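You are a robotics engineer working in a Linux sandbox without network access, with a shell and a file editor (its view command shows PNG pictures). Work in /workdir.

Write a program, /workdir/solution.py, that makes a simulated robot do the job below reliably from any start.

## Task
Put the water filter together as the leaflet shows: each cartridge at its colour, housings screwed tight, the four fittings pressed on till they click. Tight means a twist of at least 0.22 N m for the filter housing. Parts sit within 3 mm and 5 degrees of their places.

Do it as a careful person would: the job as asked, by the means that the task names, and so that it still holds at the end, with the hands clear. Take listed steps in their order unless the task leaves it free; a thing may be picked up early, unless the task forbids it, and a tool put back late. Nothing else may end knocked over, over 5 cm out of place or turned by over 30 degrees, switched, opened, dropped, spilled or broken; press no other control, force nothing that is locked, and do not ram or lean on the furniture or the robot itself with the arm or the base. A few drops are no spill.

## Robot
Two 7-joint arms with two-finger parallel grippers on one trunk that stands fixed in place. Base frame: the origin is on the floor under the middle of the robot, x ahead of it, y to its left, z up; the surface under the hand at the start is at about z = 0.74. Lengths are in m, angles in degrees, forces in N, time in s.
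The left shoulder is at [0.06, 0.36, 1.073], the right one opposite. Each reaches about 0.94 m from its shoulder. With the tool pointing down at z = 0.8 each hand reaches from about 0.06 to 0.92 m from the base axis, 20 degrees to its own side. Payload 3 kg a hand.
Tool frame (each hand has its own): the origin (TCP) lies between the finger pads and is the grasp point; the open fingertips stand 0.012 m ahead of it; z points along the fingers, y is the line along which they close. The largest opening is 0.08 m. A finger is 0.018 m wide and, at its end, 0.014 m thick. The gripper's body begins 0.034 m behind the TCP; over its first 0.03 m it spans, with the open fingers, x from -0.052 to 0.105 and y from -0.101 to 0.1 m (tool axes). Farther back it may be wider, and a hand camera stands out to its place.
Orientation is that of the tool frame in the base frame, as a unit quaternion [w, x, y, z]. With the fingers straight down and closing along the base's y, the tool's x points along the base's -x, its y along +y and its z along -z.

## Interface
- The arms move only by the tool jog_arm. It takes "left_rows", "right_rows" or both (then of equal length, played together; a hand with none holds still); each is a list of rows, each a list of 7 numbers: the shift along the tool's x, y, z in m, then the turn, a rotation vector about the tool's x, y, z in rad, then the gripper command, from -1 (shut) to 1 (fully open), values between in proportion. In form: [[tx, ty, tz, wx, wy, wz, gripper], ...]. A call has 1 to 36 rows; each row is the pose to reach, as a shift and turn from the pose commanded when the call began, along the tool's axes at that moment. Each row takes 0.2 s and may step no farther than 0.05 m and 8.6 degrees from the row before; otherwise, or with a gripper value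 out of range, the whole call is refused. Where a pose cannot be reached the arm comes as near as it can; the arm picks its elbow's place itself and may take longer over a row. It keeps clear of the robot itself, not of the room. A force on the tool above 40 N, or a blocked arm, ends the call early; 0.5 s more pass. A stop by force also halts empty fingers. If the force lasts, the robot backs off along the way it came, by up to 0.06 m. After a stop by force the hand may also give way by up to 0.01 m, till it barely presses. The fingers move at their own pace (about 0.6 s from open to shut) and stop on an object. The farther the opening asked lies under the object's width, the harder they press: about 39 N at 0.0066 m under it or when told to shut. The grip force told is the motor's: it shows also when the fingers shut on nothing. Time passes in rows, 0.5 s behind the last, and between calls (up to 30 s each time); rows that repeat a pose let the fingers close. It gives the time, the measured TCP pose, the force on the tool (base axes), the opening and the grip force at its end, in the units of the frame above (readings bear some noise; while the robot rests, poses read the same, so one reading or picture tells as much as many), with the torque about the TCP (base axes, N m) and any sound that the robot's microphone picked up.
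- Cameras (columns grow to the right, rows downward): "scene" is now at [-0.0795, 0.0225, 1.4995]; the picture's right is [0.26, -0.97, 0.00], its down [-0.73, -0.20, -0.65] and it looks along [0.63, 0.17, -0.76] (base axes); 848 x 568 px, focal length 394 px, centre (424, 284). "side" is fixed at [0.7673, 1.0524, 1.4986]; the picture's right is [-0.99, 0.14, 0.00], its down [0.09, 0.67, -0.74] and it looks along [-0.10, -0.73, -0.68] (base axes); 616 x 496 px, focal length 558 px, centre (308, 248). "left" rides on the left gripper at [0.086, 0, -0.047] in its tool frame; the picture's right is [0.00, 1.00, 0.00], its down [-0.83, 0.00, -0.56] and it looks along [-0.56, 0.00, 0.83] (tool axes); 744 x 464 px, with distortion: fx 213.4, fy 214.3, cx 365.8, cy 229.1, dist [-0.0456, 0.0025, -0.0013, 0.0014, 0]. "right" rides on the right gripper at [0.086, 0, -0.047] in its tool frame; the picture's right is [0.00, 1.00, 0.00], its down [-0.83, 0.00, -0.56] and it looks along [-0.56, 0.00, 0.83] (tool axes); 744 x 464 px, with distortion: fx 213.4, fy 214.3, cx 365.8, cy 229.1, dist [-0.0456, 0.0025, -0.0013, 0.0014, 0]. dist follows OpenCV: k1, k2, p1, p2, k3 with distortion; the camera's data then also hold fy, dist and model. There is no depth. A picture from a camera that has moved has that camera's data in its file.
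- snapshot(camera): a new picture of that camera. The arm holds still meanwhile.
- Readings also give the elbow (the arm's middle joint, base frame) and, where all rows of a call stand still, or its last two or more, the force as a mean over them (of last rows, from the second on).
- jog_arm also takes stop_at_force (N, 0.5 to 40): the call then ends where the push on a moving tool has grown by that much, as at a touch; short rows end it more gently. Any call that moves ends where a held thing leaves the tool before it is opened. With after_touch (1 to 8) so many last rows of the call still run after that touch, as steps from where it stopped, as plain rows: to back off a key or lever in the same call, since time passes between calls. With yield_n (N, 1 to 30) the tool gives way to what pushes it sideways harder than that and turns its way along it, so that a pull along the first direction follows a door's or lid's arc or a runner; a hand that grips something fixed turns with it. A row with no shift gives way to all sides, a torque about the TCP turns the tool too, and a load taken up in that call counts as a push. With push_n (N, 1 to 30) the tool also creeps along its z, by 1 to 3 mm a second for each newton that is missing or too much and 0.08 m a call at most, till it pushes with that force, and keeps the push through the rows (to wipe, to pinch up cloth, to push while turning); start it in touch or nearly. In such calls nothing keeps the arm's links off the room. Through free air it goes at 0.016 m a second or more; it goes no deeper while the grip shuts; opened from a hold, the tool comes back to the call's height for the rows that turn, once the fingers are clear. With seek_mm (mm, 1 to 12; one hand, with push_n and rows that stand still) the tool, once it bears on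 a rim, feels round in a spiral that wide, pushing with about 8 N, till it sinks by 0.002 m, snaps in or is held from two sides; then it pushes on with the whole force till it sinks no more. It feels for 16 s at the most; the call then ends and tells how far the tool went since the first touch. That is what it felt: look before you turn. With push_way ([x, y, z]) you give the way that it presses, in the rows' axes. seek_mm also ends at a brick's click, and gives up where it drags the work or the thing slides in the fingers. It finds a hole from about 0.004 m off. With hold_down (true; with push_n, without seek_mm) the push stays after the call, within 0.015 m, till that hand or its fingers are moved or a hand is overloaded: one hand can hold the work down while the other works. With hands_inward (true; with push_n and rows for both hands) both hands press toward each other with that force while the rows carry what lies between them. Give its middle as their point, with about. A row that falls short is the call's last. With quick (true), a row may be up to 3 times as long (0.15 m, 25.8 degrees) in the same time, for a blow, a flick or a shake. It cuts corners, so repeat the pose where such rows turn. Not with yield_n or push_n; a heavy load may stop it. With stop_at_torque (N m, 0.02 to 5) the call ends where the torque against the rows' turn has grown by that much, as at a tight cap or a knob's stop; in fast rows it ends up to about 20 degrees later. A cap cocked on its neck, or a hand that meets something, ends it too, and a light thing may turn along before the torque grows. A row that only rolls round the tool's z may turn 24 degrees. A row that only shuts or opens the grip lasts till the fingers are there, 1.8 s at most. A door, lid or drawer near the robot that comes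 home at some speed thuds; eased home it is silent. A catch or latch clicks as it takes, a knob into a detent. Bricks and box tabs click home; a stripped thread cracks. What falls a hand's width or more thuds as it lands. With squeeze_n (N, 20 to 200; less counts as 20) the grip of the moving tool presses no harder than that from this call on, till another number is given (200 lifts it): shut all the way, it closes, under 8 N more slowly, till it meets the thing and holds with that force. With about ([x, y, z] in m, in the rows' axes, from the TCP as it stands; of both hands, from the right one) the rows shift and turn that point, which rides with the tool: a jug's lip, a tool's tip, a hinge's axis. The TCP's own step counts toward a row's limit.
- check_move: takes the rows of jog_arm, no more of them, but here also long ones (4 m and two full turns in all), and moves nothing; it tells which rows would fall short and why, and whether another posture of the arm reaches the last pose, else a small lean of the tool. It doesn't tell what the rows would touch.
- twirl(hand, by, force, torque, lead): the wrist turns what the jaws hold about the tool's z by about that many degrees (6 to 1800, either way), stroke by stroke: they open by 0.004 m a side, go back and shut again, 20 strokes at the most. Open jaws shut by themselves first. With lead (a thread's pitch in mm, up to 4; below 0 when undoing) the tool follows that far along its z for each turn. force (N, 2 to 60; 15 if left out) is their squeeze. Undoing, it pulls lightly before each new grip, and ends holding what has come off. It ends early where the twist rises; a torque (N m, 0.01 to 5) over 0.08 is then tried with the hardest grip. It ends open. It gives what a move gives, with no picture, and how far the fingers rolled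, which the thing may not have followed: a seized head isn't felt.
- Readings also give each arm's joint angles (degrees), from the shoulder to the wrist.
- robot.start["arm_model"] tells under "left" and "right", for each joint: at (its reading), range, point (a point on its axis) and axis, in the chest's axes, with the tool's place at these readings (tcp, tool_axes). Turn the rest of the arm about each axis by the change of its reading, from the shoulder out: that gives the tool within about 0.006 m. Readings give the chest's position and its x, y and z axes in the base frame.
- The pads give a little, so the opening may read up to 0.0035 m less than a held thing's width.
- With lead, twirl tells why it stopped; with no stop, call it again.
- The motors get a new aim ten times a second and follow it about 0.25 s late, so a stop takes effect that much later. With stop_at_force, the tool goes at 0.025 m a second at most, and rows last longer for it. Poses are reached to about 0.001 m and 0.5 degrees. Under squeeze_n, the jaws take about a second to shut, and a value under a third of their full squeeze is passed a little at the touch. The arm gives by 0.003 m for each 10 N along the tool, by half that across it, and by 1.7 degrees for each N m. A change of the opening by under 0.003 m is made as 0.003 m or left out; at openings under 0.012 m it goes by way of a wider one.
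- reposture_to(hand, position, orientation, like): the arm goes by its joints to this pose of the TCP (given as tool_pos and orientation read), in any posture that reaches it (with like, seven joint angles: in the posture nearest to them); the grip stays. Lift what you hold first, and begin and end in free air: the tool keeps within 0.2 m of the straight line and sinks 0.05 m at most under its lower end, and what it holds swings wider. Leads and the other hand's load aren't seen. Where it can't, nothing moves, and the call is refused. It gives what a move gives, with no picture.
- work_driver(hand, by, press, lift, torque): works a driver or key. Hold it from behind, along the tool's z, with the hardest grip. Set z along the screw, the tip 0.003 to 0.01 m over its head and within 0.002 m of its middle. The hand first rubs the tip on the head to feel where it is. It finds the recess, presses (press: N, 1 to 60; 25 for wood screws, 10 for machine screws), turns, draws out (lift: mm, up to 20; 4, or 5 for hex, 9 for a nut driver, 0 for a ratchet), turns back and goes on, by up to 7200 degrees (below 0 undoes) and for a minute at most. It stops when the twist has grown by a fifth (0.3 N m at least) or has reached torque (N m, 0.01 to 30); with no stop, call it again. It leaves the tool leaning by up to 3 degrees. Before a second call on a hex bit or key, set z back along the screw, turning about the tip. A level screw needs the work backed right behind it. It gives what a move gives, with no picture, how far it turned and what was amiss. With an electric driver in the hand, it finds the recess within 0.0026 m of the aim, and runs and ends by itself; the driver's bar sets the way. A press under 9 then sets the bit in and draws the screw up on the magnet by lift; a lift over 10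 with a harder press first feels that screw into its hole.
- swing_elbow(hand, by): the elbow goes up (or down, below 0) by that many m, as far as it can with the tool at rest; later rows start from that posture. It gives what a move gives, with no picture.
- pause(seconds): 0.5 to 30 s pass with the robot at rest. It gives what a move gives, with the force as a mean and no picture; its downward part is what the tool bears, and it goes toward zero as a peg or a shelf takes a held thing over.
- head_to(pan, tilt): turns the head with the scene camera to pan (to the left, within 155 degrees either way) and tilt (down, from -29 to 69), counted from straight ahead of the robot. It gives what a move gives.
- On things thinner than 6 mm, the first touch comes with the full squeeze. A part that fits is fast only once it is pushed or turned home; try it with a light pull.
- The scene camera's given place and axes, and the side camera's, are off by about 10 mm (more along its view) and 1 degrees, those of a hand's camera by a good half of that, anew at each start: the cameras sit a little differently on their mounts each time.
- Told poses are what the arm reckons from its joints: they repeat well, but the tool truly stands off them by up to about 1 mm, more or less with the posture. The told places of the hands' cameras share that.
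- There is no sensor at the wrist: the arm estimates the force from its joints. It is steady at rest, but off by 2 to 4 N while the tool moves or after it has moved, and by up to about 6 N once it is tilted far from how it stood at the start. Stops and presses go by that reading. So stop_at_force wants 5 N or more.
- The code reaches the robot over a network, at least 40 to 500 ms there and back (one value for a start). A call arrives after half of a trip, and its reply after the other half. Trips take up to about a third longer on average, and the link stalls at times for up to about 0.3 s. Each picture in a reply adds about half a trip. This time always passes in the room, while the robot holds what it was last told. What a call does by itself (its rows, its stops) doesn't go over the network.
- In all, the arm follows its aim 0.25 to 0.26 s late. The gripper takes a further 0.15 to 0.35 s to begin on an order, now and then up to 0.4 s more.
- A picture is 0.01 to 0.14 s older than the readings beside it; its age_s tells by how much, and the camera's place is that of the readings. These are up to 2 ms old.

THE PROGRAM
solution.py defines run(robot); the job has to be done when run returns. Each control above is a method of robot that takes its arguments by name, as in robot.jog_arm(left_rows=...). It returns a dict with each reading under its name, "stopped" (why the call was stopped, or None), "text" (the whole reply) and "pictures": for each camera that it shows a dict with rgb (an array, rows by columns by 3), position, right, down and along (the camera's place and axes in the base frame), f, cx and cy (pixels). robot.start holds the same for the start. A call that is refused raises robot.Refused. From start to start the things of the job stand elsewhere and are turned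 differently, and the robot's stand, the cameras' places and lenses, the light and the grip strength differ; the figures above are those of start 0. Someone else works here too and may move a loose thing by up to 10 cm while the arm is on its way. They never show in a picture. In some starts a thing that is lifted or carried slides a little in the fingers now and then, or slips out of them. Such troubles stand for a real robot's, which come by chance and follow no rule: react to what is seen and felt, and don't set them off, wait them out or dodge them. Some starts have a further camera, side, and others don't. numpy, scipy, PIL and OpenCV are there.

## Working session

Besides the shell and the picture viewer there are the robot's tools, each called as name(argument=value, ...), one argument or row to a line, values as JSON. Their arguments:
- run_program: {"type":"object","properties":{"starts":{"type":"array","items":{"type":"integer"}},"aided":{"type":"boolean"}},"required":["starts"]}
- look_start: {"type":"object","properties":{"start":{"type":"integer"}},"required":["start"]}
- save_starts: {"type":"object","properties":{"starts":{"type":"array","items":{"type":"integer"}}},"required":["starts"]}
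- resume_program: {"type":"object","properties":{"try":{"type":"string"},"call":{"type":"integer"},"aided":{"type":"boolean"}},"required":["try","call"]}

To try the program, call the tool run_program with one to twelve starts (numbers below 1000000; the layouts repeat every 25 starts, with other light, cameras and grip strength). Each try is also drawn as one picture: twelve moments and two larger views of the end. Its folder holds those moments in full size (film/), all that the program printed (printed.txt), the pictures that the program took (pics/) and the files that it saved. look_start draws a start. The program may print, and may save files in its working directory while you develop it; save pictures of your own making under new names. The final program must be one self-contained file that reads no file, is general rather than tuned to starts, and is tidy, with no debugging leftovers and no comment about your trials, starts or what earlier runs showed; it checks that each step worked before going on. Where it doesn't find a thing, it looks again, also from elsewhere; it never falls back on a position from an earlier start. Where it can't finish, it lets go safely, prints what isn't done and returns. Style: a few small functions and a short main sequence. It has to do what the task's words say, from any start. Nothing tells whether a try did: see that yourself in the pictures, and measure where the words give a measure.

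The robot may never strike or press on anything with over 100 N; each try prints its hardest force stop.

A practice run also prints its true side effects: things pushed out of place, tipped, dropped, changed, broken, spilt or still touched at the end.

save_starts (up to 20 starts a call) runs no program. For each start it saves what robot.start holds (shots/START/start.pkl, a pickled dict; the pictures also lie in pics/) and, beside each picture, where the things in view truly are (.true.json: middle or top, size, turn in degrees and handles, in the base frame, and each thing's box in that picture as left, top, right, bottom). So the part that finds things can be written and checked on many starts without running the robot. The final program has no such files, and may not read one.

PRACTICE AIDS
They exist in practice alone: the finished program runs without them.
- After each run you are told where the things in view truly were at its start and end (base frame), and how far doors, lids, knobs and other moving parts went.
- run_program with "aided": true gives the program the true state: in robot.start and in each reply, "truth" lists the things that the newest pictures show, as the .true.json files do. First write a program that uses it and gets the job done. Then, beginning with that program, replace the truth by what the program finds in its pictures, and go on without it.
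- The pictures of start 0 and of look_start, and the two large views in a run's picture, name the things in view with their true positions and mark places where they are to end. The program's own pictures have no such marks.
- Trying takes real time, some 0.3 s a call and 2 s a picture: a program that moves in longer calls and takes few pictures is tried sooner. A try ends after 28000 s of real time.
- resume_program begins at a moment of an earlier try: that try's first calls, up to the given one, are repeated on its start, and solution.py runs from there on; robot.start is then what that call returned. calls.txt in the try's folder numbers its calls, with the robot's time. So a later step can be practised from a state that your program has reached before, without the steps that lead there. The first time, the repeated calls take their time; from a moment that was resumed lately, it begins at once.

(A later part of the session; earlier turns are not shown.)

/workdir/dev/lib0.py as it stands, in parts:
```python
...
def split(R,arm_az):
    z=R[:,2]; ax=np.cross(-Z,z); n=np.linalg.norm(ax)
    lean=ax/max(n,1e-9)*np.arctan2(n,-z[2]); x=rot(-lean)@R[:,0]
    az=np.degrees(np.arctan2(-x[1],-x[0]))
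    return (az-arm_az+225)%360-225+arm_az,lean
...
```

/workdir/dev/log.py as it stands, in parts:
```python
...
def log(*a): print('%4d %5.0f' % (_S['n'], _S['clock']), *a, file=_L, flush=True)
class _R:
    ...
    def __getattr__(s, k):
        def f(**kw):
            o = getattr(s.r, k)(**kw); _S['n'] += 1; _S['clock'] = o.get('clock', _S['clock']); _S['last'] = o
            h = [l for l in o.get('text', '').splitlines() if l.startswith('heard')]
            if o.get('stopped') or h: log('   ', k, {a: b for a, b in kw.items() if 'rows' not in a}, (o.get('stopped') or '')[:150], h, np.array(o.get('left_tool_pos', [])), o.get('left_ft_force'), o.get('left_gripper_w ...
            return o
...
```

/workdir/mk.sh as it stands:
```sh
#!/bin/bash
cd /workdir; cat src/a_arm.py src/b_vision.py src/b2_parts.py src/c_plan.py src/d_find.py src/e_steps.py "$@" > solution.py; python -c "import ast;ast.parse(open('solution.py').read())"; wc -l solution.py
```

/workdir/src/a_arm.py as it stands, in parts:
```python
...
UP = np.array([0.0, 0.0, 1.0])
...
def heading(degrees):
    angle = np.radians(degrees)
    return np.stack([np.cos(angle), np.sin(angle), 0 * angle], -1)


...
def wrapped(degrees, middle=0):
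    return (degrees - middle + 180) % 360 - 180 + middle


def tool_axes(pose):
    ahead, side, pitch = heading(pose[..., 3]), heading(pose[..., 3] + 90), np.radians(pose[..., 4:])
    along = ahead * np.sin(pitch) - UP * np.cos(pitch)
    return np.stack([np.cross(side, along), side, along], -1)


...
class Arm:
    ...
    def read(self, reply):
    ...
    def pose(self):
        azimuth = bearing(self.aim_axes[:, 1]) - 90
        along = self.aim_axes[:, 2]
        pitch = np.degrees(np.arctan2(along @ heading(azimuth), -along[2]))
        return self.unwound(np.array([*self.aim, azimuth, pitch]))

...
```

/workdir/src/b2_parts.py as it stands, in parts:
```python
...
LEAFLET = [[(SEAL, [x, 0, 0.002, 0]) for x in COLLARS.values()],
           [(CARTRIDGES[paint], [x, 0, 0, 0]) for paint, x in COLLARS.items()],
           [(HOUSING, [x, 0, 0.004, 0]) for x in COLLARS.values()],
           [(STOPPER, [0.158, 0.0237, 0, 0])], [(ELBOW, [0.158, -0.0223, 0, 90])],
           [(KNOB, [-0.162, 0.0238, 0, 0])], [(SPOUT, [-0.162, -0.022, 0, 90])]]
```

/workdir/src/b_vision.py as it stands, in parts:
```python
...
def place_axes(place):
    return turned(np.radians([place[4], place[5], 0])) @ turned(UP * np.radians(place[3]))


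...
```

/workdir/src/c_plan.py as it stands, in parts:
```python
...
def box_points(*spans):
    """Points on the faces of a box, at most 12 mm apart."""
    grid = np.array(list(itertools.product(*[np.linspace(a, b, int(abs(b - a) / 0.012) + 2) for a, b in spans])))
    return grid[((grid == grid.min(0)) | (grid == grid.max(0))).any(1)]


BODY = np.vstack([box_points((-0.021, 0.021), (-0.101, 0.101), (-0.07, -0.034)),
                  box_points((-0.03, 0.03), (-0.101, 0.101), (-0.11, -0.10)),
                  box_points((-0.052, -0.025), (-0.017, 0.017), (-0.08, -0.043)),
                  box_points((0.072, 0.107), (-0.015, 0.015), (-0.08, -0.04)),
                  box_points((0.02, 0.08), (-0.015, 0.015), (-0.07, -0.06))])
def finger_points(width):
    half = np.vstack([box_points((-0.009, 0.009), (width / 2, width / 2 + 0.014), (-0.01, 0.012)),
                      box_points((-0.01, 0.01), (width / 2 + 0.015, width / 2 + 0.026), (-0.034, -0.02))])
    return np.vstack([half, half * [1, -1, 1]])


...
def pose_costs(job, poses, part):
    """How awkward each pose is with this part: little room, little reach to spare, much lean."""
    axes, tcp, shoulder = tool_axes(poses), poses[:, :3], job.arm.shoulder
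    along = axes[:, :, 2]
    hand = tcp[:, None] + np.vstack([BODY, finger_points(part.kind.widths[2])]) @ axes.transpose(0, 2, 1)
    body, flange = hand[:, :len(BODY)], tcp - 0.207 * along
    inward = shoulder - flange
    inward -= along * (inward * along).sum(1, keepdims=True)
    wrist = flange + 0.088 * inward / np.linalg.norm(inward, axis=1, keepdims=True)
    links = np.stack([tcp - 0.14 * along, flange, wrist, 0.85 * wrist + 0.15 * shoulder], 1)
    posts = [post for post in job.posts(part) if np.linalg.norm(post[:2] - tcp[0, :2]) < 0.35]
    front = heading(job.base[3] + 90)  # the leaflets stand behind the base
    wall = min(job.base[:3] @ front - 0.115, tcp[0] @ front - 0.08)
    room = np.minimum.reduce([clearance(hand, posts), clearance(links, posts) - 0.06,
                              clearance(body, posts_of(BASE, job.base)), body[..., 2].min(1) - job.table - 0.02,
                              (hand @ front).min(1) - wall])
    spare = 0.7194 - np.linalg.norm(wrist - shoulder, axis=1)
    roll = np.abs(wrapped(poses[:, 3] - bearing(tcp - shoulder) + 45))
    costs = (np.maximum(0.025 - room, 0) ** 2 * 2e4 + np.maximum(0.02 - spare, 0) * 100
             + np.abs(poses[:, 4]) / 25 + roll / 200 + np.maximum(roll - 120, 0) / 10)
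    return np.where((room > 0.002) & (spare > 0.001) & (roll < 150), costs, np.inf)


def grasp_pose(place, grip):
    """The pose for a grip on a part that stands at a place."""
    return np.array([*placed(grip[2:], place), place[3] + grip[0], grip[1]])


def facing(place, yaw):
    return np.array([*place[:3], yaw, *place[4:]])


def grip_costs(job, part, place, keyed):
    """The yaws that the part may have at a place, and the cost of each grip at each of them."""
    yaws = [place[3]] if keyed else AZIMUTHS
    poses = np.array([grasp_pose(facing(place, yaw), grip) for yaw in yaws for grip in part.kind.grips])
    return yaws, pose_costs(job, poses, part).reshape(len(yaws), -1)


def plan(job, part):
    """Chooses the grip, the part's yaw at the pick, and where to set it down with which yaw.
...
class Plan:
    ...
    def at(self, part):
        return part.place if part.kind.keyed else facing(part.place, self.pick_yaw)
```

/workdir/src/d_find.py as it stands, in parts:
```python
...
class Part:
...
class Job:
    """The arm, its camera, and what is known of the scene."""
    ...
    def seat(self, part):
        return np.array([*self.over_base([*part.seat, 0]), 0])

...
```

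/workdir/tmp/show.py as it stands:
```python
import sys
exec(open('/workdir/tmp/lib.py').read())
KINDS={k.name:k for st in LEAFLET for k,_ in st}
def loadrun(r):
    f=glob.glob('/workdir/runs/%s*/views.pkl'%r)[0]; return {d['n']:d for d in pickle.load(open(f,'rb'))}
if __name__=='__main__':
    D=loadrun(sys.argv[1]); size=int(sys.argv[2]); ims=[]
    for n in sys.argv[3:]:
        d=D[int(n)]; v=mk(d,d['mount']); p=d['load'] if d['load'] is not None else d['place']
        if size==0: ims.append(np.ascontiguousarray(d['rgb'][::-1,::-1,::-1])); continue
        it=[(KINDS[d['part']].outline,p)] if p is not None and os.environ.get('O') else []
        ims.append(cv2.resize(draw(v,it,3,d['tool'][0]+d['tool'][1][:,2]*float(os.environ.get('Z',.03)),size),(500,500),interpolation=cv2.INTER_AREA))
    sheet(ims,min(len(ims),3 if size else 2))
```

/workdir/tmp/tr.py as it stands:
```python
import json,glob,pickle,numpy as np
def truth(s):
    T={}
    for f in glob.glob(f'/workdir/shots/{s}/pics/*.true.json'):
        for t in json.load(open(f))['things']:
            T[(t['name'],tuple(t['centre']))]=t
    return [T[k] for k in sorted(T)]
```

```bash
cd /workdir; sed -i "s/(o.get('stopped') or '')\[:150\]/(o.get('stopped') or '').split('hand): ')[-1][:48]/" dev/log.py; sed -E 's/stopped in row [0-9]+ \(left hand\): the force on the tool changed[^[]*/TOUCH /; s/stopped in row [0-9]+ \(left hand\)://; s/ +/ /g' runs/024_start3/log.txt | cut -c1-170 | sed -n '14,175p'
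```

```text
 19 35 sight green cartridge True [0.9406 0.5214 0.74 0. 0. 0. ] sup 0.41 err [-1.4 -0.6 0. ] yaw - tilt 0
 19 35 ===== seal [-0.088, 0, 0.002, 0]
 19 35 plan Plan(grip=array([0. , 0. , 0. , 0.0261, 0.0103]), pick_yaw=np.int64(-80), spot=None, put_yaw=np.int64(-60))
 21 39 sight seal True [0.5404 0.339 0.7583 0. 0. 0. ] sup 0.77 err [-1.6 -1. 0.3] yaw - tilt 0
 23 41 sight seal True [0.5408 0.3387 0.7583 0. 0. 0. ] sup 0.82 err [-1.2 -1.3 0.3] yaw - tilt 0
 27 47 taken 0.0046 [ 0. -0.0261 0.0113]
 30 50 load None w 0.0046 [ 0. -0.0261 0.0113] sup 0.74 err [-1.3 -1.1 -0.3] yaw - tilt 0
 30 50 base True [ 0.6586 0.2942 0.774 43.3039] sup 0.54 err [-1.4 -0.5 0. ] yaw 0.3 tilt 0
 32 52 load None w 0.0046 [ 0. -0.0261 0.0113] sup 0.77 err [-1.4 -0.9 -0.2] yaw - tilt 0
 32 52 base True [ 0.6584 0.294 0.774 43.311 ] sup 0.70 err [-1.5 -0.7 0. ] yaw 0.3 tilt 0
 38 58 base True [ 0.6587 0.2947 0.774 43.3436] sup 0.61 err [-1.2 -0. 0. ] yaw 0.3 tilt 0
 40 64 jog_arm {'stop_at_force': 22} TOUCH [] [0.5949 0.234 0.7901] [-0.1, 2.1, 1.3] 0.0496
 40 64 press 22 left -0.2 [-0.1 2.1 1.3]
 42 65 ===== seal [0.0, 0, 0.002, 0]
 42 65 plan Plan(grip=array([0. , 0. , 0. , 0.0261, 0.0103]), pick_yaw=np.int64(0), spot=None, put_yaw=np.int64(-50))
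 44 67 sight seal True [0.5921 0.4022 0.7583 0. 0. 0. ] sup 0.72 err [-0.9 0.2 0.3] yaw - tilt 0
 46 69 sight seal True [0.5931 0.4016 0.7583 0. 0. 0. ] sup 0.84 err [ 0.1 -0.4 0.3] yaw - tilt 0
 50 76 taken 0.0046 [ 0.0001 -0.0261 0.0111]
 53 79 load None w 0.0046 [ 0.0001 -0.0261 0.0111] sup 0.57 err [-1.8 -0.6 -0.5] yaw - tilt 1
 53 79 base True [ 0.6586 0.2942 0.774 43.3574] sup 0.53 err [-1.3 -0.5 0. ] yaw 0.4 tilt 0
 55 81 load None w 0.0046 [ 0.0001 -0.0261 0.0111] sup 0.72 err [-2.1 -0.7 -0.1] yaw - tilt 0
 55 81 base True [ 0.6585 0.2944 0.774 43.3606] sup 0.53 err [-1.4 -0.3 0. ] yaw 0.4 tilt 0
 61 88 base True [ 0.6586 0.2942 0.774 43.3531] sup 0.50 err [-1.3 -0.6 0. ] yaw 0.4 tilt 0
 63 92 jog_arm {'stop_at_force': 22} TOUCH [] [0.6587 0.2946 0.8037] [1.0, 1.4, 3.3] 0.0496
 63 92 press 22 left 13.4 [1. 1.4 3.3]
 63 92 TROUBLE it does not go down the collar
 67 94 ===== seal [0.088, 0, 0.002, 0]
 67 94 plan Plan(grip=array([0. , 0. , 0. , 0.0261, 0.0103]), pick_yaw=np.int64(-30), spot=None, put_yaw=np.int64(10))
 69 97 sight seal True [0.6418 0.466 0.7583 0. 0. 0. ] sup 0.79 err [-1.2 -0. 0.3] yaw - tilt 0
 71 98 sight seal True [0.6428 0.4656 0.7583 0. 0. 0. ] sup 0.86 err [-0.2 -0.4 0.3] yaw - tilt 0
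 75 105 taken 0.0046 [-0.0001 -0.0261 0.0111]
 79 109 MOVED seal board [0.595, 0.405, 0.749] -128.0 0 from [0.592, 0.402, 0.749]
 79 109 load None w 0.0046 [-0.0001 -0.0261 0.0111] sup 0.81 err [-0.1 -1.3 -0.4] yaw - tilt 0
 79 109 base True [ 0.6587 0.2945 0.774 43.2951] sup 0.44 err [-1.2 -0.2 0. ] yaw 0.3 tilt 0
 81 111 load None w 0.0046 [-0.0001 -0.0261 0.0111] sup 0.83 err [-0.5 -1.2 -0.4] yaw - tilt 0
 81 111 base True [ 0.6588 0.2943 0.774 43.3089] sup 0.35 err [-1.1 -0.4 0. ] yaw 0.3 tilt 0
 87 119 base True [ 0.6588 0.2943 0.774 43.3512] sup 0.62 err [-1.1 -0.5 0. ] yaw 0.4 tilt 0
 89 124 jog_arm {'stop_at_force': 22} TOUCH [] [0.7235 0.3538 0.7897] [-0.2, -0.5, 5.3] 0.0496
 89 124 press 22 left -0.6 [-0.2 -0.5 5.3]
 91 126 ===== yellow cartridge [0.088, 0, 0, 0]
 91 126 plan Plan(grip=array([0. , 0. , 0. , 0. , 0.08]), pick_yaw=np.int64(-20), spot=None, put_yaw=np.int64(-50))
 94 130 sight yellow cartridge True [0.8248 0.5055 0.74 0. 0. 0. ] sup 0.46 err [-0.2 -0.5 0. ] yaw - tilt 0
 96 131 sight yellow cartridge True [0.8247 0.5059 0.74 0. 0. 0. ] sup 0.62 err [-0.3 -0.1 0. ] yaw - tilt 0
 100 139 taken 0.0374 [-0.0004 0. 0.0805]
 104 143 load None w 0.0374 [-0.0004 0. 0.0805] sup 0.49 err [-0.7 -1.4 -0.1] yaw - tilt 1
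 104 143 base True [ 0.6585 0.2943 0.774 43.3173] sup 0.51 err [-1.4 -0.4 0. ] yaw 0.3 tilt 0
 106 145 load None w 0.0374 [-0.0004 0. 0.0805] sup 0.53 err [-0.4 -1.5 -0.3] yaw - tilt 0
 106 145 base True [ 0.6588 0.2942 0.774 43.3322] sup 0.54 err [-1.2 -0.5 0. ] yaw 0.3 tilt 0
 108 150 jog_arm {'stop_at_force': 32} TOUCH [] [0.7243 0.3544 0.8543] [1.9, -0.9, 4.4] 0.0372
 108 150 press 32 left -0.2 [ 1.9 -0.9 4.4]
 110 153 ===== black cartridge [0.0, 0, 0, 0]
 110 153 plan Plan(grip=array([ 0. , 25. , 0. , 0. , 0.08]), pick_yaw=np.int64(-10), spot=None, put_yaw=np.int64(-20))
 113 157 MOVED sediment cartridge [0.724, 0.355, 0.819] -173.0 0 from [0.723, 0.356, 0.847]
 113 157 sight black cartridge True [0.8939 0.5619 0.74 0. 0. 0. ] sup 0.71 err [-0.1 -1.1 0. ] yaw - tilt 0
 115 159 sight black cartridge True [0.8939 0.562 0.74 0. 0. 0. ] sup 0.70 err [-0.1 -1. 0. ] yaw - tilt 0
 119 166 taken 0.0378 [0.0338 0. 0.0725]
 123 171 load None w 0.0378 [0.0338 0. 0.0725] sup 0.53 err [-1.1 -0. 0.1] yaw - tilt 0
 123 171 base True [ 0.6584 0.2947 0.774 43.2993] sup 0.46 err [-1.5 -0.1 0. ] yaw 0.3 tilt 0
 125 173 load None w 0.0378 [0.0338 0. 0.0725] sup 0.57 err [-0.5 -0.3 0.8] yaw - tilt 0
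 125 173 base True [ 0.6585 0.2947 0.774 43.3355] sup 0.46 err [-1.5 -0. 0. ] yaw 0.3 tilt 0
 127 178 jog_arm {'stop_at_force': 32} TOUCH [] [0.6593 0.2946 0.8545] [1.0, 0.3, 3.9] 0.0378
 127 178 press 32 left 0.5 [1. 0.3 3.9]
 129 181 ===== green cartridge [-0.088, 0, 0, 0]
 129 181 plan Plan(grip=array([ 0. , 40. , 0. , 0. , 0.08]), pick_yaw=np.int64(-10), spot=None, put_yaw=np.int64(-20))
 132 186 MOVED carbon cartridge [0.66, 0.295, 0.819] -158.0 0 from [0.659, 0.295, 0.847]
 132 186 sight green cartridge True [0.9417 0.5215 0.74 0. 0. 0. ] sup 0.52 err [-0.3 -0.5 0. ] yaw - tilt 0
 134 187 sight green cartridge True [0.9416 0.5217 0.74 0. 0. 0. ] sup 0.61 err [-0.4 -0.3 0. ] yaw - tilt 0
 138 194 taken 0.0376 [0.0515 0. 0.0615]
 142 200 load None w 0.0376 [0.0515 0. 0.0615] sup 0.48 err [-1. 0.2 0.5] yaw - tilt 0
 142 200 base True [ 0.6582 0.2944 0.774 43.2999] sup 0.36 err [-1.7 -0.3 0. ] yaw 0.3 tilt 0
 144 202 load None w 0.0376 [0.0515 0. 0.0615] sup 0.47 err [-1. -0.2 0.5] yaw - tilt 0
 144 202 base True [ 0.6585 0.2947 0.774 43.3448] sup 0.44 err [-1.4 -0. 0. ] yaw 0.3 tilt 0
 146 207 jog_arm {'stop_at_force': 32} TOUCH [] [0.5956 0.2344 0.8547] [0.2, 1.1, 3.5] 0.0376
 146 207 press 32 left 0.5 [0.2 1.1 3.5]
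 148 210 ===== housing [0.088, 0, 0.004, 0]
 148 210 plan Plan(grip=array([0. , 0. , 0. , 0. , 0.088]), pick_yaw=np.int64(-70), spot=None, put_yaw=np.int64(-70))
 151 214 MOVED mineral cartridge [0.596, 0.235, 0.819] -159.0 0 from [0.595, 0.234, 0.846]
 151 214 sight housing True [0.4233 0.1546 0.74 0. 0. 0. ] sup 0.36 err [-0.7 -0.4 0. ] yaw - tilt 0
 153 216 sight housing True [0.4235 0.1546 0.74 0. 0. 0. ] sup 0.45 err [-0.5 -0.4 0. ] yaw - tilt 0
 157 223 taken 0.0545 [0. 0. 0.0878]
 160 228 load None w 0.0543 [0. 0. 0.0878] sup 0.30 err [-0. -1.4 -0.9] yaw - tilt 0
 160 228 base True [ 0.6582 0.294 0.774 43.2138] sup 0.47 err [-1.8 -0.7 0. ] yaw 0.2 tilt 0
 162 230 load None w 0.0543 [0. 0. 0.0878] sup 0.31 err [-0.4 -1.1 -0.5] yaw - tilt 0
 162 230 base True [ 0.6585 0.2941 0.774 43.2267] sup 0.44 err [-1.4 -0.7 0. ] yaw 0.2 tilt 0
 166 238 jog_arm {'stop_at_force': 8} TOUCH [] [0.7226 0.3538 0.876 ] [0.1, 1.4, 1.0] 0.0543
 166 238 press 8 left 10.2 [0.1 1.4 1. ]
 207 342 jog_arm {'push_n': 10, 'stop_at_torque': 0.5} the torque grew by the amount asked; the commanded pose is now the measured one [] [0.7231 0.3544 0.8741] [2.8, 2.4
 211 347 jog_arm {'push_n': 10, 'stop_at_torque': 0.5} the torque grew by the amount asked; the commanded pose is now the measured one [] [0.7235 0.3542 0.8735] [2.5, 1.9
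 214 350 ===== housing [-0.088, 0, 0.004, 0]
 214 350 plan Plan(grip=array([0. , 0. , 0. , 0. , 0.088]), pick_yaw=np.int64(-60), spot=None, put_yaw=np.int64(-70))
 217 354 sight housing True [0.4402 0.0038 0.74 0. 0. 0. ] sup 0.31 err [-0.8 -0.2 0. ] yaw - tilt 0
 219 356 sight housing True [0.4404 0.0039 0.74 0. 0. 0. ] sup 0.45 err [-0.6 -0.1 0. ] yaw - tilt 0
 223 363 taken 0.0543 [0.0002 0. 0.0881]
 226 367 load None w 0.0543 [0.0002 0. 0.0881] sup 0.26 err [-0.1 -0.2 -0.7] yaw - tilt 0
 226 367 base True [ 0.6582 0.2944 0.774 43.1973] sup 0.44 err [-1.7 -0.3 0. ] yaw 0.2 tilt 0
 228 368 load None w 0.0543 [0.0002 0. 0.0881] sup 0.37 err [-0.4 -0.3 -0.8] yaw - tilt 1
 228 368 base True [ 0.6583 0.2946 0.774 43.2417] sup 0.43 err [-1.6 -0.2 0. ] yaw 0.2 tilt 0
 232 376 jog_arm {'stop_at_force': 8} TOUCH [] [0.5943 0.2341 0.8766] [1.8, 2.1, 2.9] 0.0543
 232 376 press 8 left 10.5 [1.8 2.1 2.9]
 273 482 jog_arm {'push_n': 10, 'stop_at_torque': 0.5} the torque grew by the amount asked; the commanded pose is now the measured one [] [0.5942 0.2344 0.8736] [2.0, 1.3
 277 487 jog_arm {'push_n': 10, 'stop_at_torque': 0.5} the torque grew by the amount asked; the commanded pose is now the measured one [] [0.5946 0.2343 0.8736] [1.6, -0.
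 280 490 ===== housing [0.0, 0, 0.004, 0]
 280 490 plan Plan(grip=array([0. , 0. , 0. , 0. , 0.088]), pick_yaw=np.int64(-60), spot=None, put_yaw=np.int64(-90))
 283 494 sight housing True [0.5127 0.0911 0.74 0. 0. 0. ] sup 0.30 err [-0.3 0.1 0. ] yaw - tilt 0
 285 496 sight housing True [0.5129 0.0909 0.74 0. 0. 0. ] sup 0.37 err [-0.1 -0.1 0. ] yaw - tilt 0
 289 503 taken 0.0543 [-0.0002 0. 0.0884]
 292 507 load None w 0.0543 [-0.0002 0. 0.0884] sup 0.36 err [-0.7 -0.3 -0.1] yaw - tilt 0
 292 507 base True [ 0.6579 0.2949 0.774 43.089 ] sup 0.45 err [-1.1 0.2 0. ] yaw 0.1 tilt 0
 294 508 load None w 0.0543 [-0.0002 0. 0.0884] sup 0.38 err [-0.3 -0.2 -0.8] yaw - tilt 0
 294 508 base True [ 0.6579 0.2947 0.774 43.1102] sup 0.47 err [-1. -0. 0.] yaw 0.1 tilt 0
 298 516 jog_arm {'stop_at_force': 8} TOUCH [] [0.6581 0.2945 0.8791] [1.9, 0.8, 1.7] 0.0543
 298 516 press 8 left 12.7 [1.9 0.8 1.7]
 339 622 jog_arm {'push_n': 10, 'stop_at_torque': 0.5} the torque grew by the amount asked; the commanded pose is now the measured one [] [0.6581 0.2946 0.8687] [2.8, 0.7
 343 628 jog_arm {'push_n': 10, 'stop_at_torque': 0.5} the torque grew by the amount asked; the commanded pose is now the measured one [] [0.6588 0.2948 0.8716] [2.0, -0.
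 347 634 jog_arm {'push_n': 10, 'stop_at_torque': 0.5} the torque grew by the amount asked; the commanded pose is now the measured one [] [0.6585 0.2949 0.8736] [3.1, 0.4
 350 636 MOVED housing seal [0.66, 0.295, 0.776] 169.0 0 from [0.66, 0.295, 0.79]
 350 636 ===== stopper [0.158, 0.0237, 0, 0]
 350 636 plan Plan(grip=array([ 0. , -25. , 0. , 0. , 0.027]), pick_yaw=np.int64(-110), spot=None, put_yaw=np.int64(10))
 354 644 sight stopper True [0.7325 0.5708 0.748 0. 0. 0. ] sup 0.61 err [-1.5 -0.2 -0.5] yaw - tilt 0
 356 646 sight stopper True [0.7331 0.5708 0.748 0. 0. 0. ] sup 0.57 err [-0.9 -0.2 -0.5] yaw - tilt 0
 360 652 taken 0.0165 [-0.0114 0. 0.0247]
 364 659 load None w 0.0165 [-0.0114 0. 0.0247] sup 0.17 err [-0.5 0.1 -0.4] yaw - tilt 0
 364 659 base True [ 0.6585 0.2951 0.774 43.2753] sup 0.44 err [-0.4 -0.7 0. ] yaw 0.3 tilt 0
 366 660 load None w 0.0165 [-0.0114 0. 0.0247] sup 0.09 err [-0.4 -0.4 0.2] yaw - tilt 0
 366 660 base True [ 0.6588 0.2954 0.774 43.2499] sup 0.35 err [-0.1 -0.3 0. ] yaw 0.2 tilt 0
 368 664 jog_arm {'stop_at_force': 8} TOUCH [] [0.758 0.4207 0.8125] [1.6, 0.5, 0.4] 0.0163
 368 664 press 8 left 11.3 [1.6 0.5 0.4]
 371 667 jog_arm {'stop_at_force': 8} TOUCH [] [0.7587 0.421 0.8134] [1.5, 1.6, 1.6] 0.0163
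 371 667 press 8 left 12.2 [1.5 1.6 1.6]
 374 671 jog_arm {'stop_at_force': 8} TOUCH [] [0.7587 0.4221 0.8137] [2.6, 1.3, 1.3] 0.0163
 374 671 press 8 left 12.5 [2.6 1.3 1.3]
 377 675 jog_arm {'stop_at_force': 8} TOUCH [] [0.7576 0.4221 0.8138] [1.1, 1.5, 1.8] 0.0165
 377 675 press 8 left 12.6 [1.1 1.5 1.8]
 380 680 jog_arm {'stop_at_force': 8} TOUCH [] [0.7571 0.4205 0.8028] [2.7, 2.0, 0.7] 0.0163
 380 680 press 8 left 1.6 [2.7 2. 0.7]
 381 683 jog_arm {'stop_at_force': 30} TOUCH [] [0.7573 0.4207 0.8018] [2.9, 1.9, 4.3] 0.0163
 381 683 press 30 left 0.6 [2.9 1.9 4.3]
 382 686 jog_arm {'stop_at_force': 34} TOUCH [] [0.7578 0.421 0.8018] [-0.8, 1.6, 6.1] 0.0163
 382 686 press 34 left 0.6 [-0.8 1.6 6.1]
 383 689 jog_arm {'stop_at_force': 34} TOUCH ['heard: snap'] [0.7596 0.4207 0.8017] [-4.1, 1.1, 5.1] 0.0163
 383 689 press 34 left 0.5 [-4.1 1.1 5.1]
 385 692 ===== elbow [0.158, -0.0223, 0, 90]
 385 692 TROUBLE the hand finds no room
 386 692 MOVED drain stopper [0.76, 0.421, 0.788] -8.0 0 from [0.758, 0.421, 0.813]
 389 697 ===== knob [-0.162, 0.0238, 0, 0]
 389 697 plan Plan(grip=array([ 0. , 10. , 0. , 0. , 0.018]), pick_yaw=np.int64(-10), spot=None, put_yaw=np.int64(-20))
 393 703 sight knob True [0.7004 0.5325 0.748 0. 0. 0. ] sup 0.75 err [-0.6 -0.5 -0.5] yaw - tilt 0
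 395 704 sight knob True [0.7002 0.5326 0.748 0. 0. 0. ] sup 0.82 err [-0.8 -0.4 -0.5] yaw - tilt 0
 399 711 taken 0.0239 [0.0027 0. 0.017 ]
 403 717 load None w 0.0239 [0.0027 0. 0.017 ] sup 0.46 err [-1.2 -0.5 0.2] yaw - tilt 0
 403 717 base True [ 0.6589 0.2962 0.774 42.9891] sup 0.36 err [-1. 0.4 0. ] yaw -0.0 tilt 0
 405 718 load None w 0.0239 [0.0027 0. 0.017 ] sup 0.50 err [-1.1 0.2 -0.2] yaw - tilt 0
 405 718 base True [ 0.6587 0.2963 0.774 42.9972] sup 0.34 err [-1.2 0.6 0. ] yaw -0.0 tilt 0
 407 721 jog_arm {'stop_at_force': 8} TOUCH [] [0.5233 0.2031 0.8027] [2.3, -0.1, 0.8] 0.0239
 407 721 press 8 left 11.5 [ 2.3 -0.1 0.8]
 410 725 jog_arm {'stop_at_force': 8} TOUCH [] [0.5248 0.2037 0.8038] [3.3, 1.0, 1.1] 0.0239
 410 725 press 8 left 12.6 [3.3 1. 1.1]
 413 728 jog_arm {'stop_at_force': 8} TOUCH [] [0.524 0.2033 0.8031] [1.7, -0.7, 0.0] 0.0239
 413 728 press 8 left 11.9 [ 1.7 -0.7 0. ]
 416 733 jog_arm {'stop_at_force': 8} TOUCH [] [0.5233 0.2041 0.7927] [2.5, 1.6, 3.0] 0.0239
 416 733 press 8 left 1.5 [2.5 1.6 3. ]
 417 736 jog_arm {'stop_at_force': 30} TOUCH ['heard: snap'] [0.5228 0.2042 0.7913] [1.6, 2.1, 2.3] 0.0239
```

View /workdir/runs/024_start3/film.png

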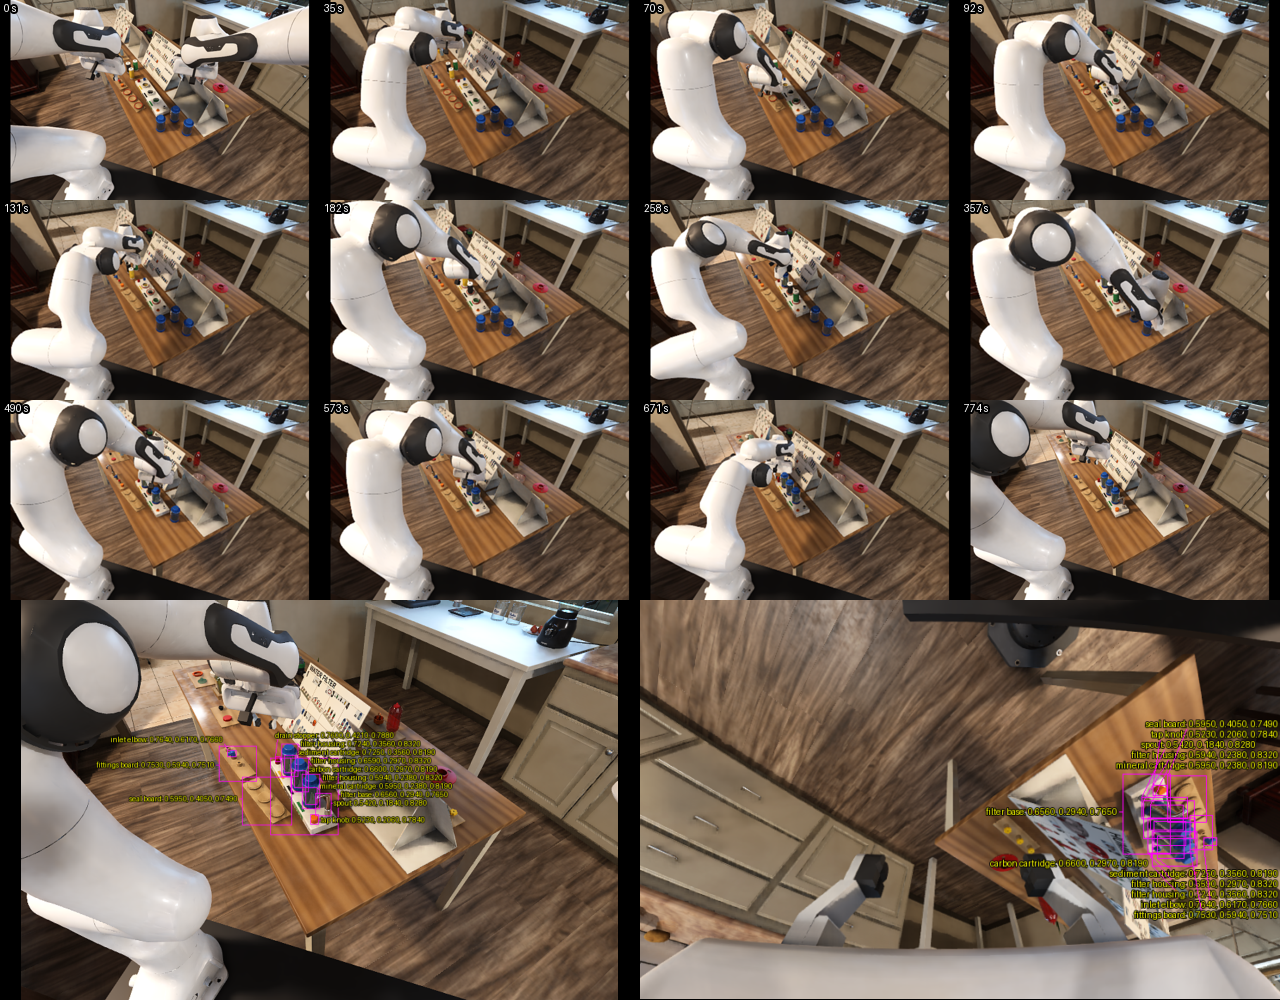

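```bash
cd /workdir; cat > lg.sh <<'E'
#!/bin/bash
sed -E 's/stopped in row [0-9]+ \(left hand\): //; s/the force on the tool changed[^[]*/TOUCH /; s/the torque grew[^[]*/TORQUE /; s/np.int64//g; s/Plan\(grip=array//; s/ +/ /g; s/jog_arm //; s/stop_at_//' /workdir/runs/$1*/log.txt | cut -c1-${2:-150}
E
chmod +x lg.sh; ./lg.sh 024 | sed -n '176,230p' | grep -v TOUCH.*'\[\]'; O=1 python tmp/show.py 024 200 55 61 64 366 405 395
```

```text
 417 736 press 30 left 0.1 [1.6 2.1 2.3]
 419 738 ===== spout [-0.162, -0.022, 0, 90]
 419 738 plan ([180. , 5. , 0.011, 0. , 0.099]), pick_yaw=np.float64(142.1548118970013), spot=None, put_yaw=np.float64(132.9972418919757))
 422 744 MOVED tap knob [0.524, 0.204, 0.784] -139.0 0 from [0.526, 0.203, 0.809]
 422 744 sight spout True [ 0.8086 0.659 0.748 140.0193 0.1437 -1.9354] sup 0.23 err [ 3.1 -3.5 0.6] yaw 0.0 tilt 4
 424 745 sight spout True [ 0.8079 0.6583 0.748 140.5994 -1.5289 -1.859 ] sup 0.24 err [ 2.4 -2.8 0.3] yaw 0.6 tilt 4
 428 752 taken 0.0101 [-0.0066 -0. 0.0994]
 432 759 load None w 0.0101 [-0.0066 -0. 0.0994] sup -0.03 err [ 1.7 -2.5 0.8] yaw -0.0 tilt 2
 432 759 base True [ 0.6583 0.2961 0.774 42.7012] sup 0.41 err [-1.6 0.3 0. ] yaw -0.3 tilt 0
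 434 760 load None w 0.0101 [-0.0066 -0. 0.0994] sup 0.05 err [ 1.4 -2.8 0.7] yaw -0.0 tilt 2
 434 760 base True [ 0.6582 0.2962 0.774 42.678 ] sup 0.39 err [-1.7 0.4 0. ] yaw -0.3 tilt 0
 436 764 press 8 left 1.3 [0.2 0.9 3.1]
 437 768 {'force': 30} TOUCH ['heard: snap'] [0.5484 0.1765 0.8729] [0.5, 0.7, 2.9] 0.0101
 437 768 press 30 left -0.1 [0.5 0.7 2.9]
```

View /workdir/tmp/a.png

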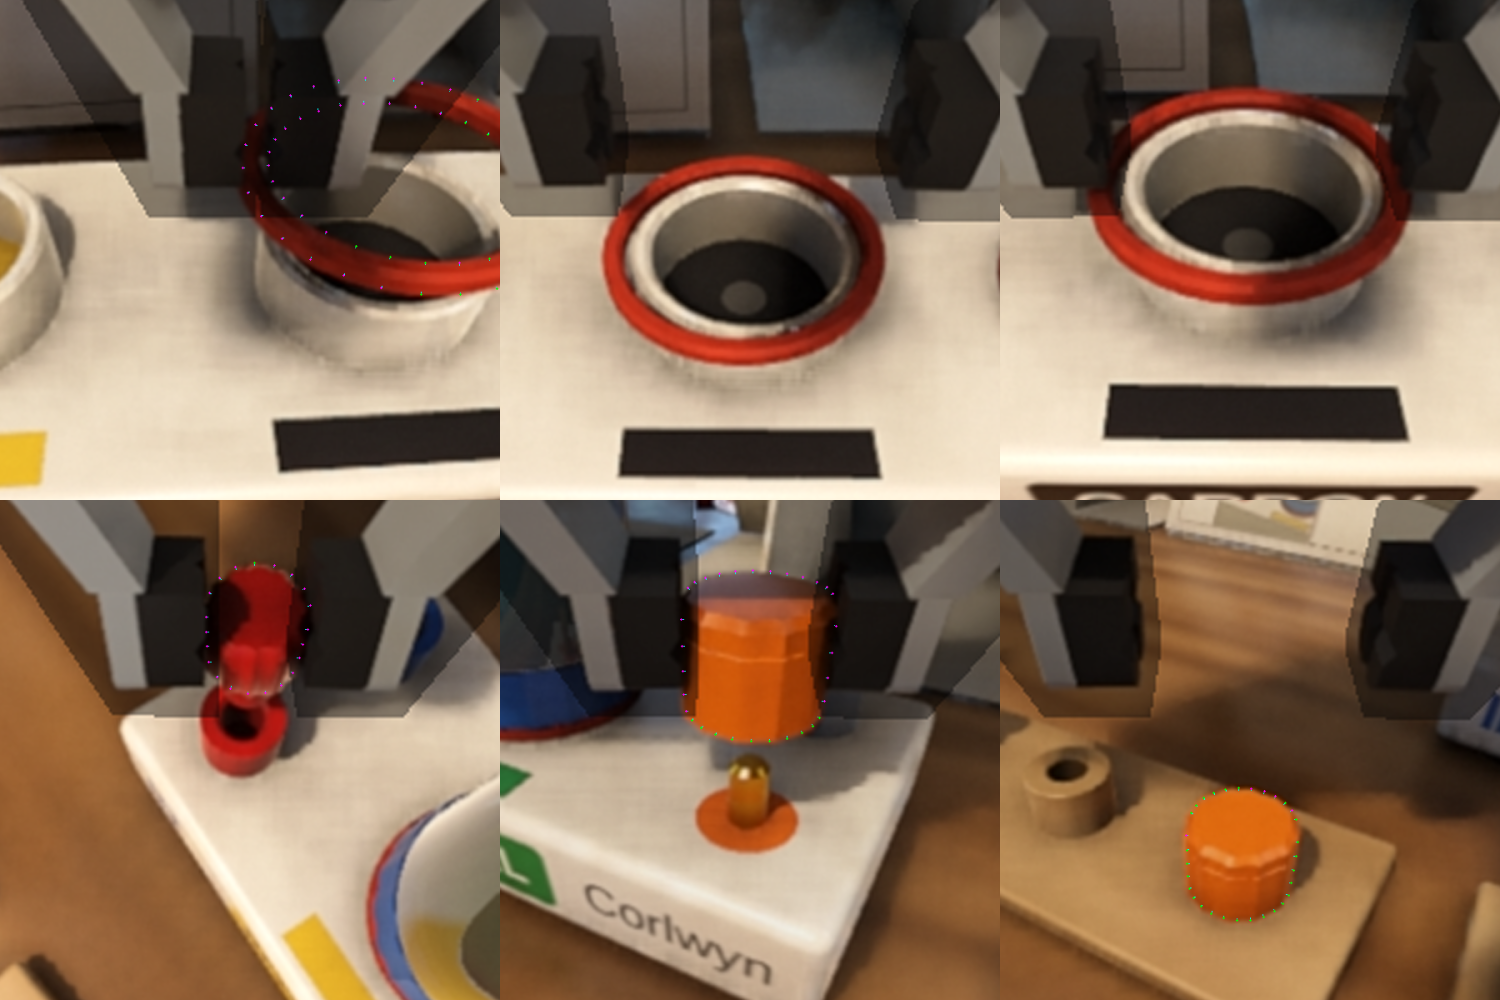

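```bash
cd /workdir; cat > tmp/plan2.py <<'E'
exec(open('/workdir/tmp/lib.py').read())
sys.path.insert(0,'/workdir/tmp')
from tr import truth
class A: shoulder=np.array([.06,.36,1.073])
NM={'seal':'housing seal','housing':'filter housing','yellow cartridge':'sediment','black cartridge':'carbon','green cartridge':'mineral'}
def mkjob(s):
    T=truth(s); j=Job.__new__(Job); j.arm=A; j.table=.74; j.load=None
    j.steps=[[Part(k,se) for k,se in st] for st in LEAFLET]; j.parts=sum(j.steps,[])
    b=[t for t in T if t['name']=='filter base'][0]; j.base=np.array([*b['centre'][:2],.774,b['yaw']+180,0,0]); j.base[:3]+=.004*heading(j.base[3])
    for p in j.parts:
        t=[t for t in T if NM.get(p.kind.name,p.kind.name) in t['name']][0]; T.remove(t); y=t['yaw']+270
        p.place=np.array([*t['centre'][:2],.74+p.kind.rest,y if p.kind.keyed else 0,0,0]); p.place[:3]-=heading(y)*{'elbow':.0055,'spout':.019}.get(p.kind.name,0)
    return j
if __name__=='__main__':
  for s in map(int,sys.argv[1:]):
    j=mkjob(s)
    for p in j.parts[:10]: p.fitted=True; p.left=p.place
    e=j.parts[10]; np.set_printoptions(precision=0,linewidth=200)
    print(s,'pick\n',grip_costs(j,e,e.place,True)[1].reshape(4,-1)); print('put\n',grip_costs(j,e,j.seat(e),True)[1].reshape(4,-1))
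    y,m=grip_costs(j,e,j.parts[9].left,False); print(np.c_[y,m.reshape(36,4,-1)[:,0]][::2])
E
python tmp/plan2.py 3
```

```text
3 pick
 [[ 9.  5.  4.  7. inf inf inf inf inf inf inf inf inf inf inf inf inf inf inf inf inf inf]
 [inf inf inf inf inf inf inf inf inf inf inf  9.  6.  3.  4. 11. inf inf inf inf inf inf]
 [inf inf inf inf inf inf inf inf inf inf inf inf inf inf inf inf inf inf inf inf inf inf]
 [inf inf inf inf inf inf inf inf inf inf inf inf inf inf inf inf inf inf inf inf inf inf]]
put
 [[inf inf inf inf inf inf inf inf inf inf inf inf inf inf inf inf inf inf inf inf inf inf]
 [inf inf inf inf inf inf inf inf inf inf inf inf inf inf inf inf inf inf inf inf inf inf]
 [inf inf inf inf inf inf inf inf inf inf inf inf inf inf inf inf inf inf inf inf inf inf]
 [inf inf inf inf inf inf inf inf inf inf inf inf inf inf inf inf inf inf inf inf inf inf]]
[[-180.   inf   10.    3.    2.    2.    2.    2.    2.    1.    2.    2.    2.    3.    3.    4.    6.   inf   inf   inf   inf   inf   inf]
 [-160.   11.    8.    7.    7.    7.    7.    7.    7.    8.    9.    9.   10.   11.   11.   10.   inf   inf   inf   inf   inf   inf   inf]
 [-140.   14.   inf   inf   inf   inf   inf   inf   inf   inf   inf   inf   inf   inf   inf   inf   inf   inf   inf   inf   inf   inf   inf]
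 [-120.   inf   inf   inf   inf   inf   inf   inf   inf   inf   inf   inf   inf   inf   inf   inf   inf   inf   inf   inf   inf   inf   inf]
 [-100.   inf   inf   inf   inf   inf   inf   10.   10.   11.   10.    9.    9.    8.    7.    7.    6.   inf   inf   inf   inf   inf   inf]
 [ -80.   inf   inf   inf   inf   inf   inf    8.    4.    3.    2.    2.    1.    1.    1.    2.    6.   inf   inf   inf   inf   inf   inf]
 [ -60.   inf   inf   inf   inf   inf    4.    1.    1.    1.    0.    0.    0.    1.    1.    2.    6.   inf   inf   inf   inf   inf   inf]
 [ -40.   inf   inf   inf   inf   inf    7.    1.    1.    1.    1.    0.    1.    1.    1.    2.    6.   inf   inf   inf   inf   inf   inf]
 [ -20.   inf   inf   inf   inf   inf    6.    2.    1.    1.    1.    0.    1.    1.    1.    2.    6.   inf   inf   inf   inf   inf   inf]
 [   0.   inf   inf   inf   inf   11.    5.    4.    4.    3.    3.    2.    2.    4.    7.   10.   inf   inf   inf   inf   inf   inf   inf]
 [  20.   inf   inf   inf   inf   inf   inf   10.   10.    9.    9.    8.    8.    7.    8.   12.   inf   inf   inf   inf   inf   inf   inf]
 [  40.   inf   inf   inf   inf   inf   inf   inf   inf   inf   inf   inf   inf   inf   inf   inf   inf   inf   inf   inf   inf   inf   inf]
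 [  60.   inf   inf   inf   inf   inf   inf   inf   inf   inf   inf   inf   inf   inf   inf   inf   inf   inf   inf   inf   inf   inf   inf]
 [  80.   inf   inf   inf   inf   inf   inf   inf   inf   inf   inf   inf   inf   inf   inf   inf   inf   inf   inf   inf   inf   inf   inf]
 [ 100.   12.    8.    5.    5.    5.    5.    4.    4.    4.    4.    4.    5.    5.    7.   10.   inf   inf   inf   inf   inf   inf   inf]
 [ 120.   10.    7.    5.    3.    2.    2.    2.    3.    3.    4.    4.    4.    4.    4.    5.    8.   inf   inf   inf   inf   inf   inf]
 [ 140.   11.    8.    5.    3.    2.    2.    2.    3.    6.    9.   inf   inf   inf   inf   inf   inf   inf   inf   inf   inf   inf   inf]
 [ 160.    9.    6.    4.    2.    2.    1.    1.    2.    4.    7.    9.   inf   inf   inf   inf   inf   inf   inf   inf   inf   inf   inf]]
```

```bash
cd /workdir; python - <<'E'
s=open('src/c_plan.py').read()
s=s.replace('''    front = heading(job.base[3] + 90)  # the leaflets stand behind the base
    wall = min(job.base[:3] @ front - 0.115, tcp[0] @ front - 0.08)
''','''    along_base, front = place_axes(job.base).T[:2]  # leaflets stand behind the base and past its outlet end
    beyond = (tcp[0] - job.base[:3]) @ along_base < -0.19
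    wall = min(job.base[:3] @ front - (0.08 if beyond else 0.135), tcp[0] @ front - 0.09)
''')
open('src/c_plan.py','w').write(s)
E
cat > tmp/plan3.py <<'E'
exec(open('/workdir/tmp/plan2.py').read().split("if __name__")[0])
def wallgap(pose,w,lift=.2):
    H=np.vstack([BODY,finger_points(w),box_points((-.05,.05),(-.05,.05),(-.2,-.11))])@tool_axes(pose).T+pose[:3]
    H=np.vstack([H+UP*h for h in np.arange(0,lift,.02)]); u=(H[:,0]+H[:,1])/2**.5; v=(H[:,1]-H[:,0])/2**.5; z=H[:,2]
    a=np.where((u>.66)&(u<1.11)&(z<1.01),v+.372+.59*(z-.745),1).min()
    b=np.where((u>.23)&(u<.67)&(z<1.01),v+.41+.59*(1.005-z),1).min()
    c=np.where((abs(u-.45)<.01)&(z<1.01),v+.374+.14*(z-.74),1).min()
    return min(a,b,c)
def show(j,p):
    k=p.kind
    try: w=plan(j,p)
    except Trouble: return k.name[:4]+' NONE',None
    a=grasp_pose(w.at(p),w.grip); pl=j.seat(p) if w.spot is None else w.spot; b=grasp_pose(pl if k.keyed and w.spot is None else facing(pl,w.put_yaw),w.grip)
    c=[pose_costs(j,x[None],p)[0] for x in(a,b)]; g=min(wallgap(a,k.widths[2]),wallgap(b,k.widths[2]))
    bad=max(c)>5 or g<.015 or w.spot is not None
    return ('%s%s(%d,%d,%d;%.0f,%.0f;%d)'%(k.name[:4],'*'*(w.spot is not None),wrapped(a[3]),wrapped(b[3]),a[4],*c,g*1000) if bad else ''),w
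for s in range(25):
    j=mkjob(s); out=[]; t0=time.time()
    for st in j.steps:
        for p in sorted(st,key=lambda p:np.linalg.norm(p.place[:3]-A.shoulder)):
            for _ in range(3):
                t,w=show(j,p); out.append(t)
                if w is None or w.spot is None: break
                p.place=facing(w.spot,w.put_yaw)
            p.fitted=True; p.left=p.place
    print(s,*[o for o in out if o],flush=True)
print(time.time()-t0)
E
python tmp/plan3.py
```

```text
0 stop(-10,-70,20;3,5;106) elbo NONE knob(-30,-20,10;0,5;88) spou NONE
1 stop(-110,20,-25;1,5;79) elbo NONE
2 blac(40,-50,35;6,4;114) stop(-110,10,-20;1,6;49) elbo NONE knob(-30,-20,10;0,5;93)
3 stop(40,-70,15;1,6;134) elbo NONE
4 blac(10,-40,50;10,4;132) stop(20,-70,15;1,6;135) elbo NONE knob(-30,160,-20;1,5;79) spou(-47,-44,30;3,7;111)
5 stop(-100,10,-20;1,5;63) elbo NONE knob(-30,-20,10;0,5;102)
6 stop(30,-70,15;1,6;107) elbo NONE knob(-30,160,-20;1,5;46)
7 stop(20,-80,15;1,6;82) elbo NONE knob(-30,-20,10;0,6;91)
8 elbo NONE
9 blac(0,10,35;6,3;33) stop(20,-70,15;1,6;105) elbo NONE knob(-30,160,-20;1,5;44) spou(-47,-43,40;3,9;76)
10 stop(30,-70,15;1,6;133) elbo NONE
11 stop(-110,20,-20;1,6;81) elbo NONE
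12 stop(60,20,-10;1,7;93) elbo NONE
13 blac(10,-50,50;10,3;124) stop(10,-70,20;3,5;107) elbo NONE knob(-30,-20,10;0,5;84)
14 gree(10,-60,40;5,2;37) blac*(-170,-90,-45;11,4;69) hous(-60,-90,0;0,1;14) stop(20,-70,15;1,6;116) elbo NONE
15 seal(0,-90,0;3,0;13) seal(-40,-90,0;0,0;1) stop(20,-70,15;1,5;97) elbo NONE
16 blac*(-170,-150,-50;6,3;83) stop(30,-70,15;1,5;116) elbo NONE
17 elbo NONE knob(-30,-20,10;0,5;111)
18 elbo NONE knob(-30,-20,10;0,5;103)
19 elbo NONE
20 elbo NONE knob(-30,-20,10;0,5;103)
21 seal(-40,-90,0;0,0;12) stop(-110,10,-15;1,6;37) elbo NONE knob(-30,-20,10;0,6;79)
22 stop(30,-80,15;1,6;83) elbo NONE
23 elbo NONE
24 seal(-40,-90,0;0,0;8) stop(30,-70,15;1,6;99) elbo NONE
5.041189908981323
```

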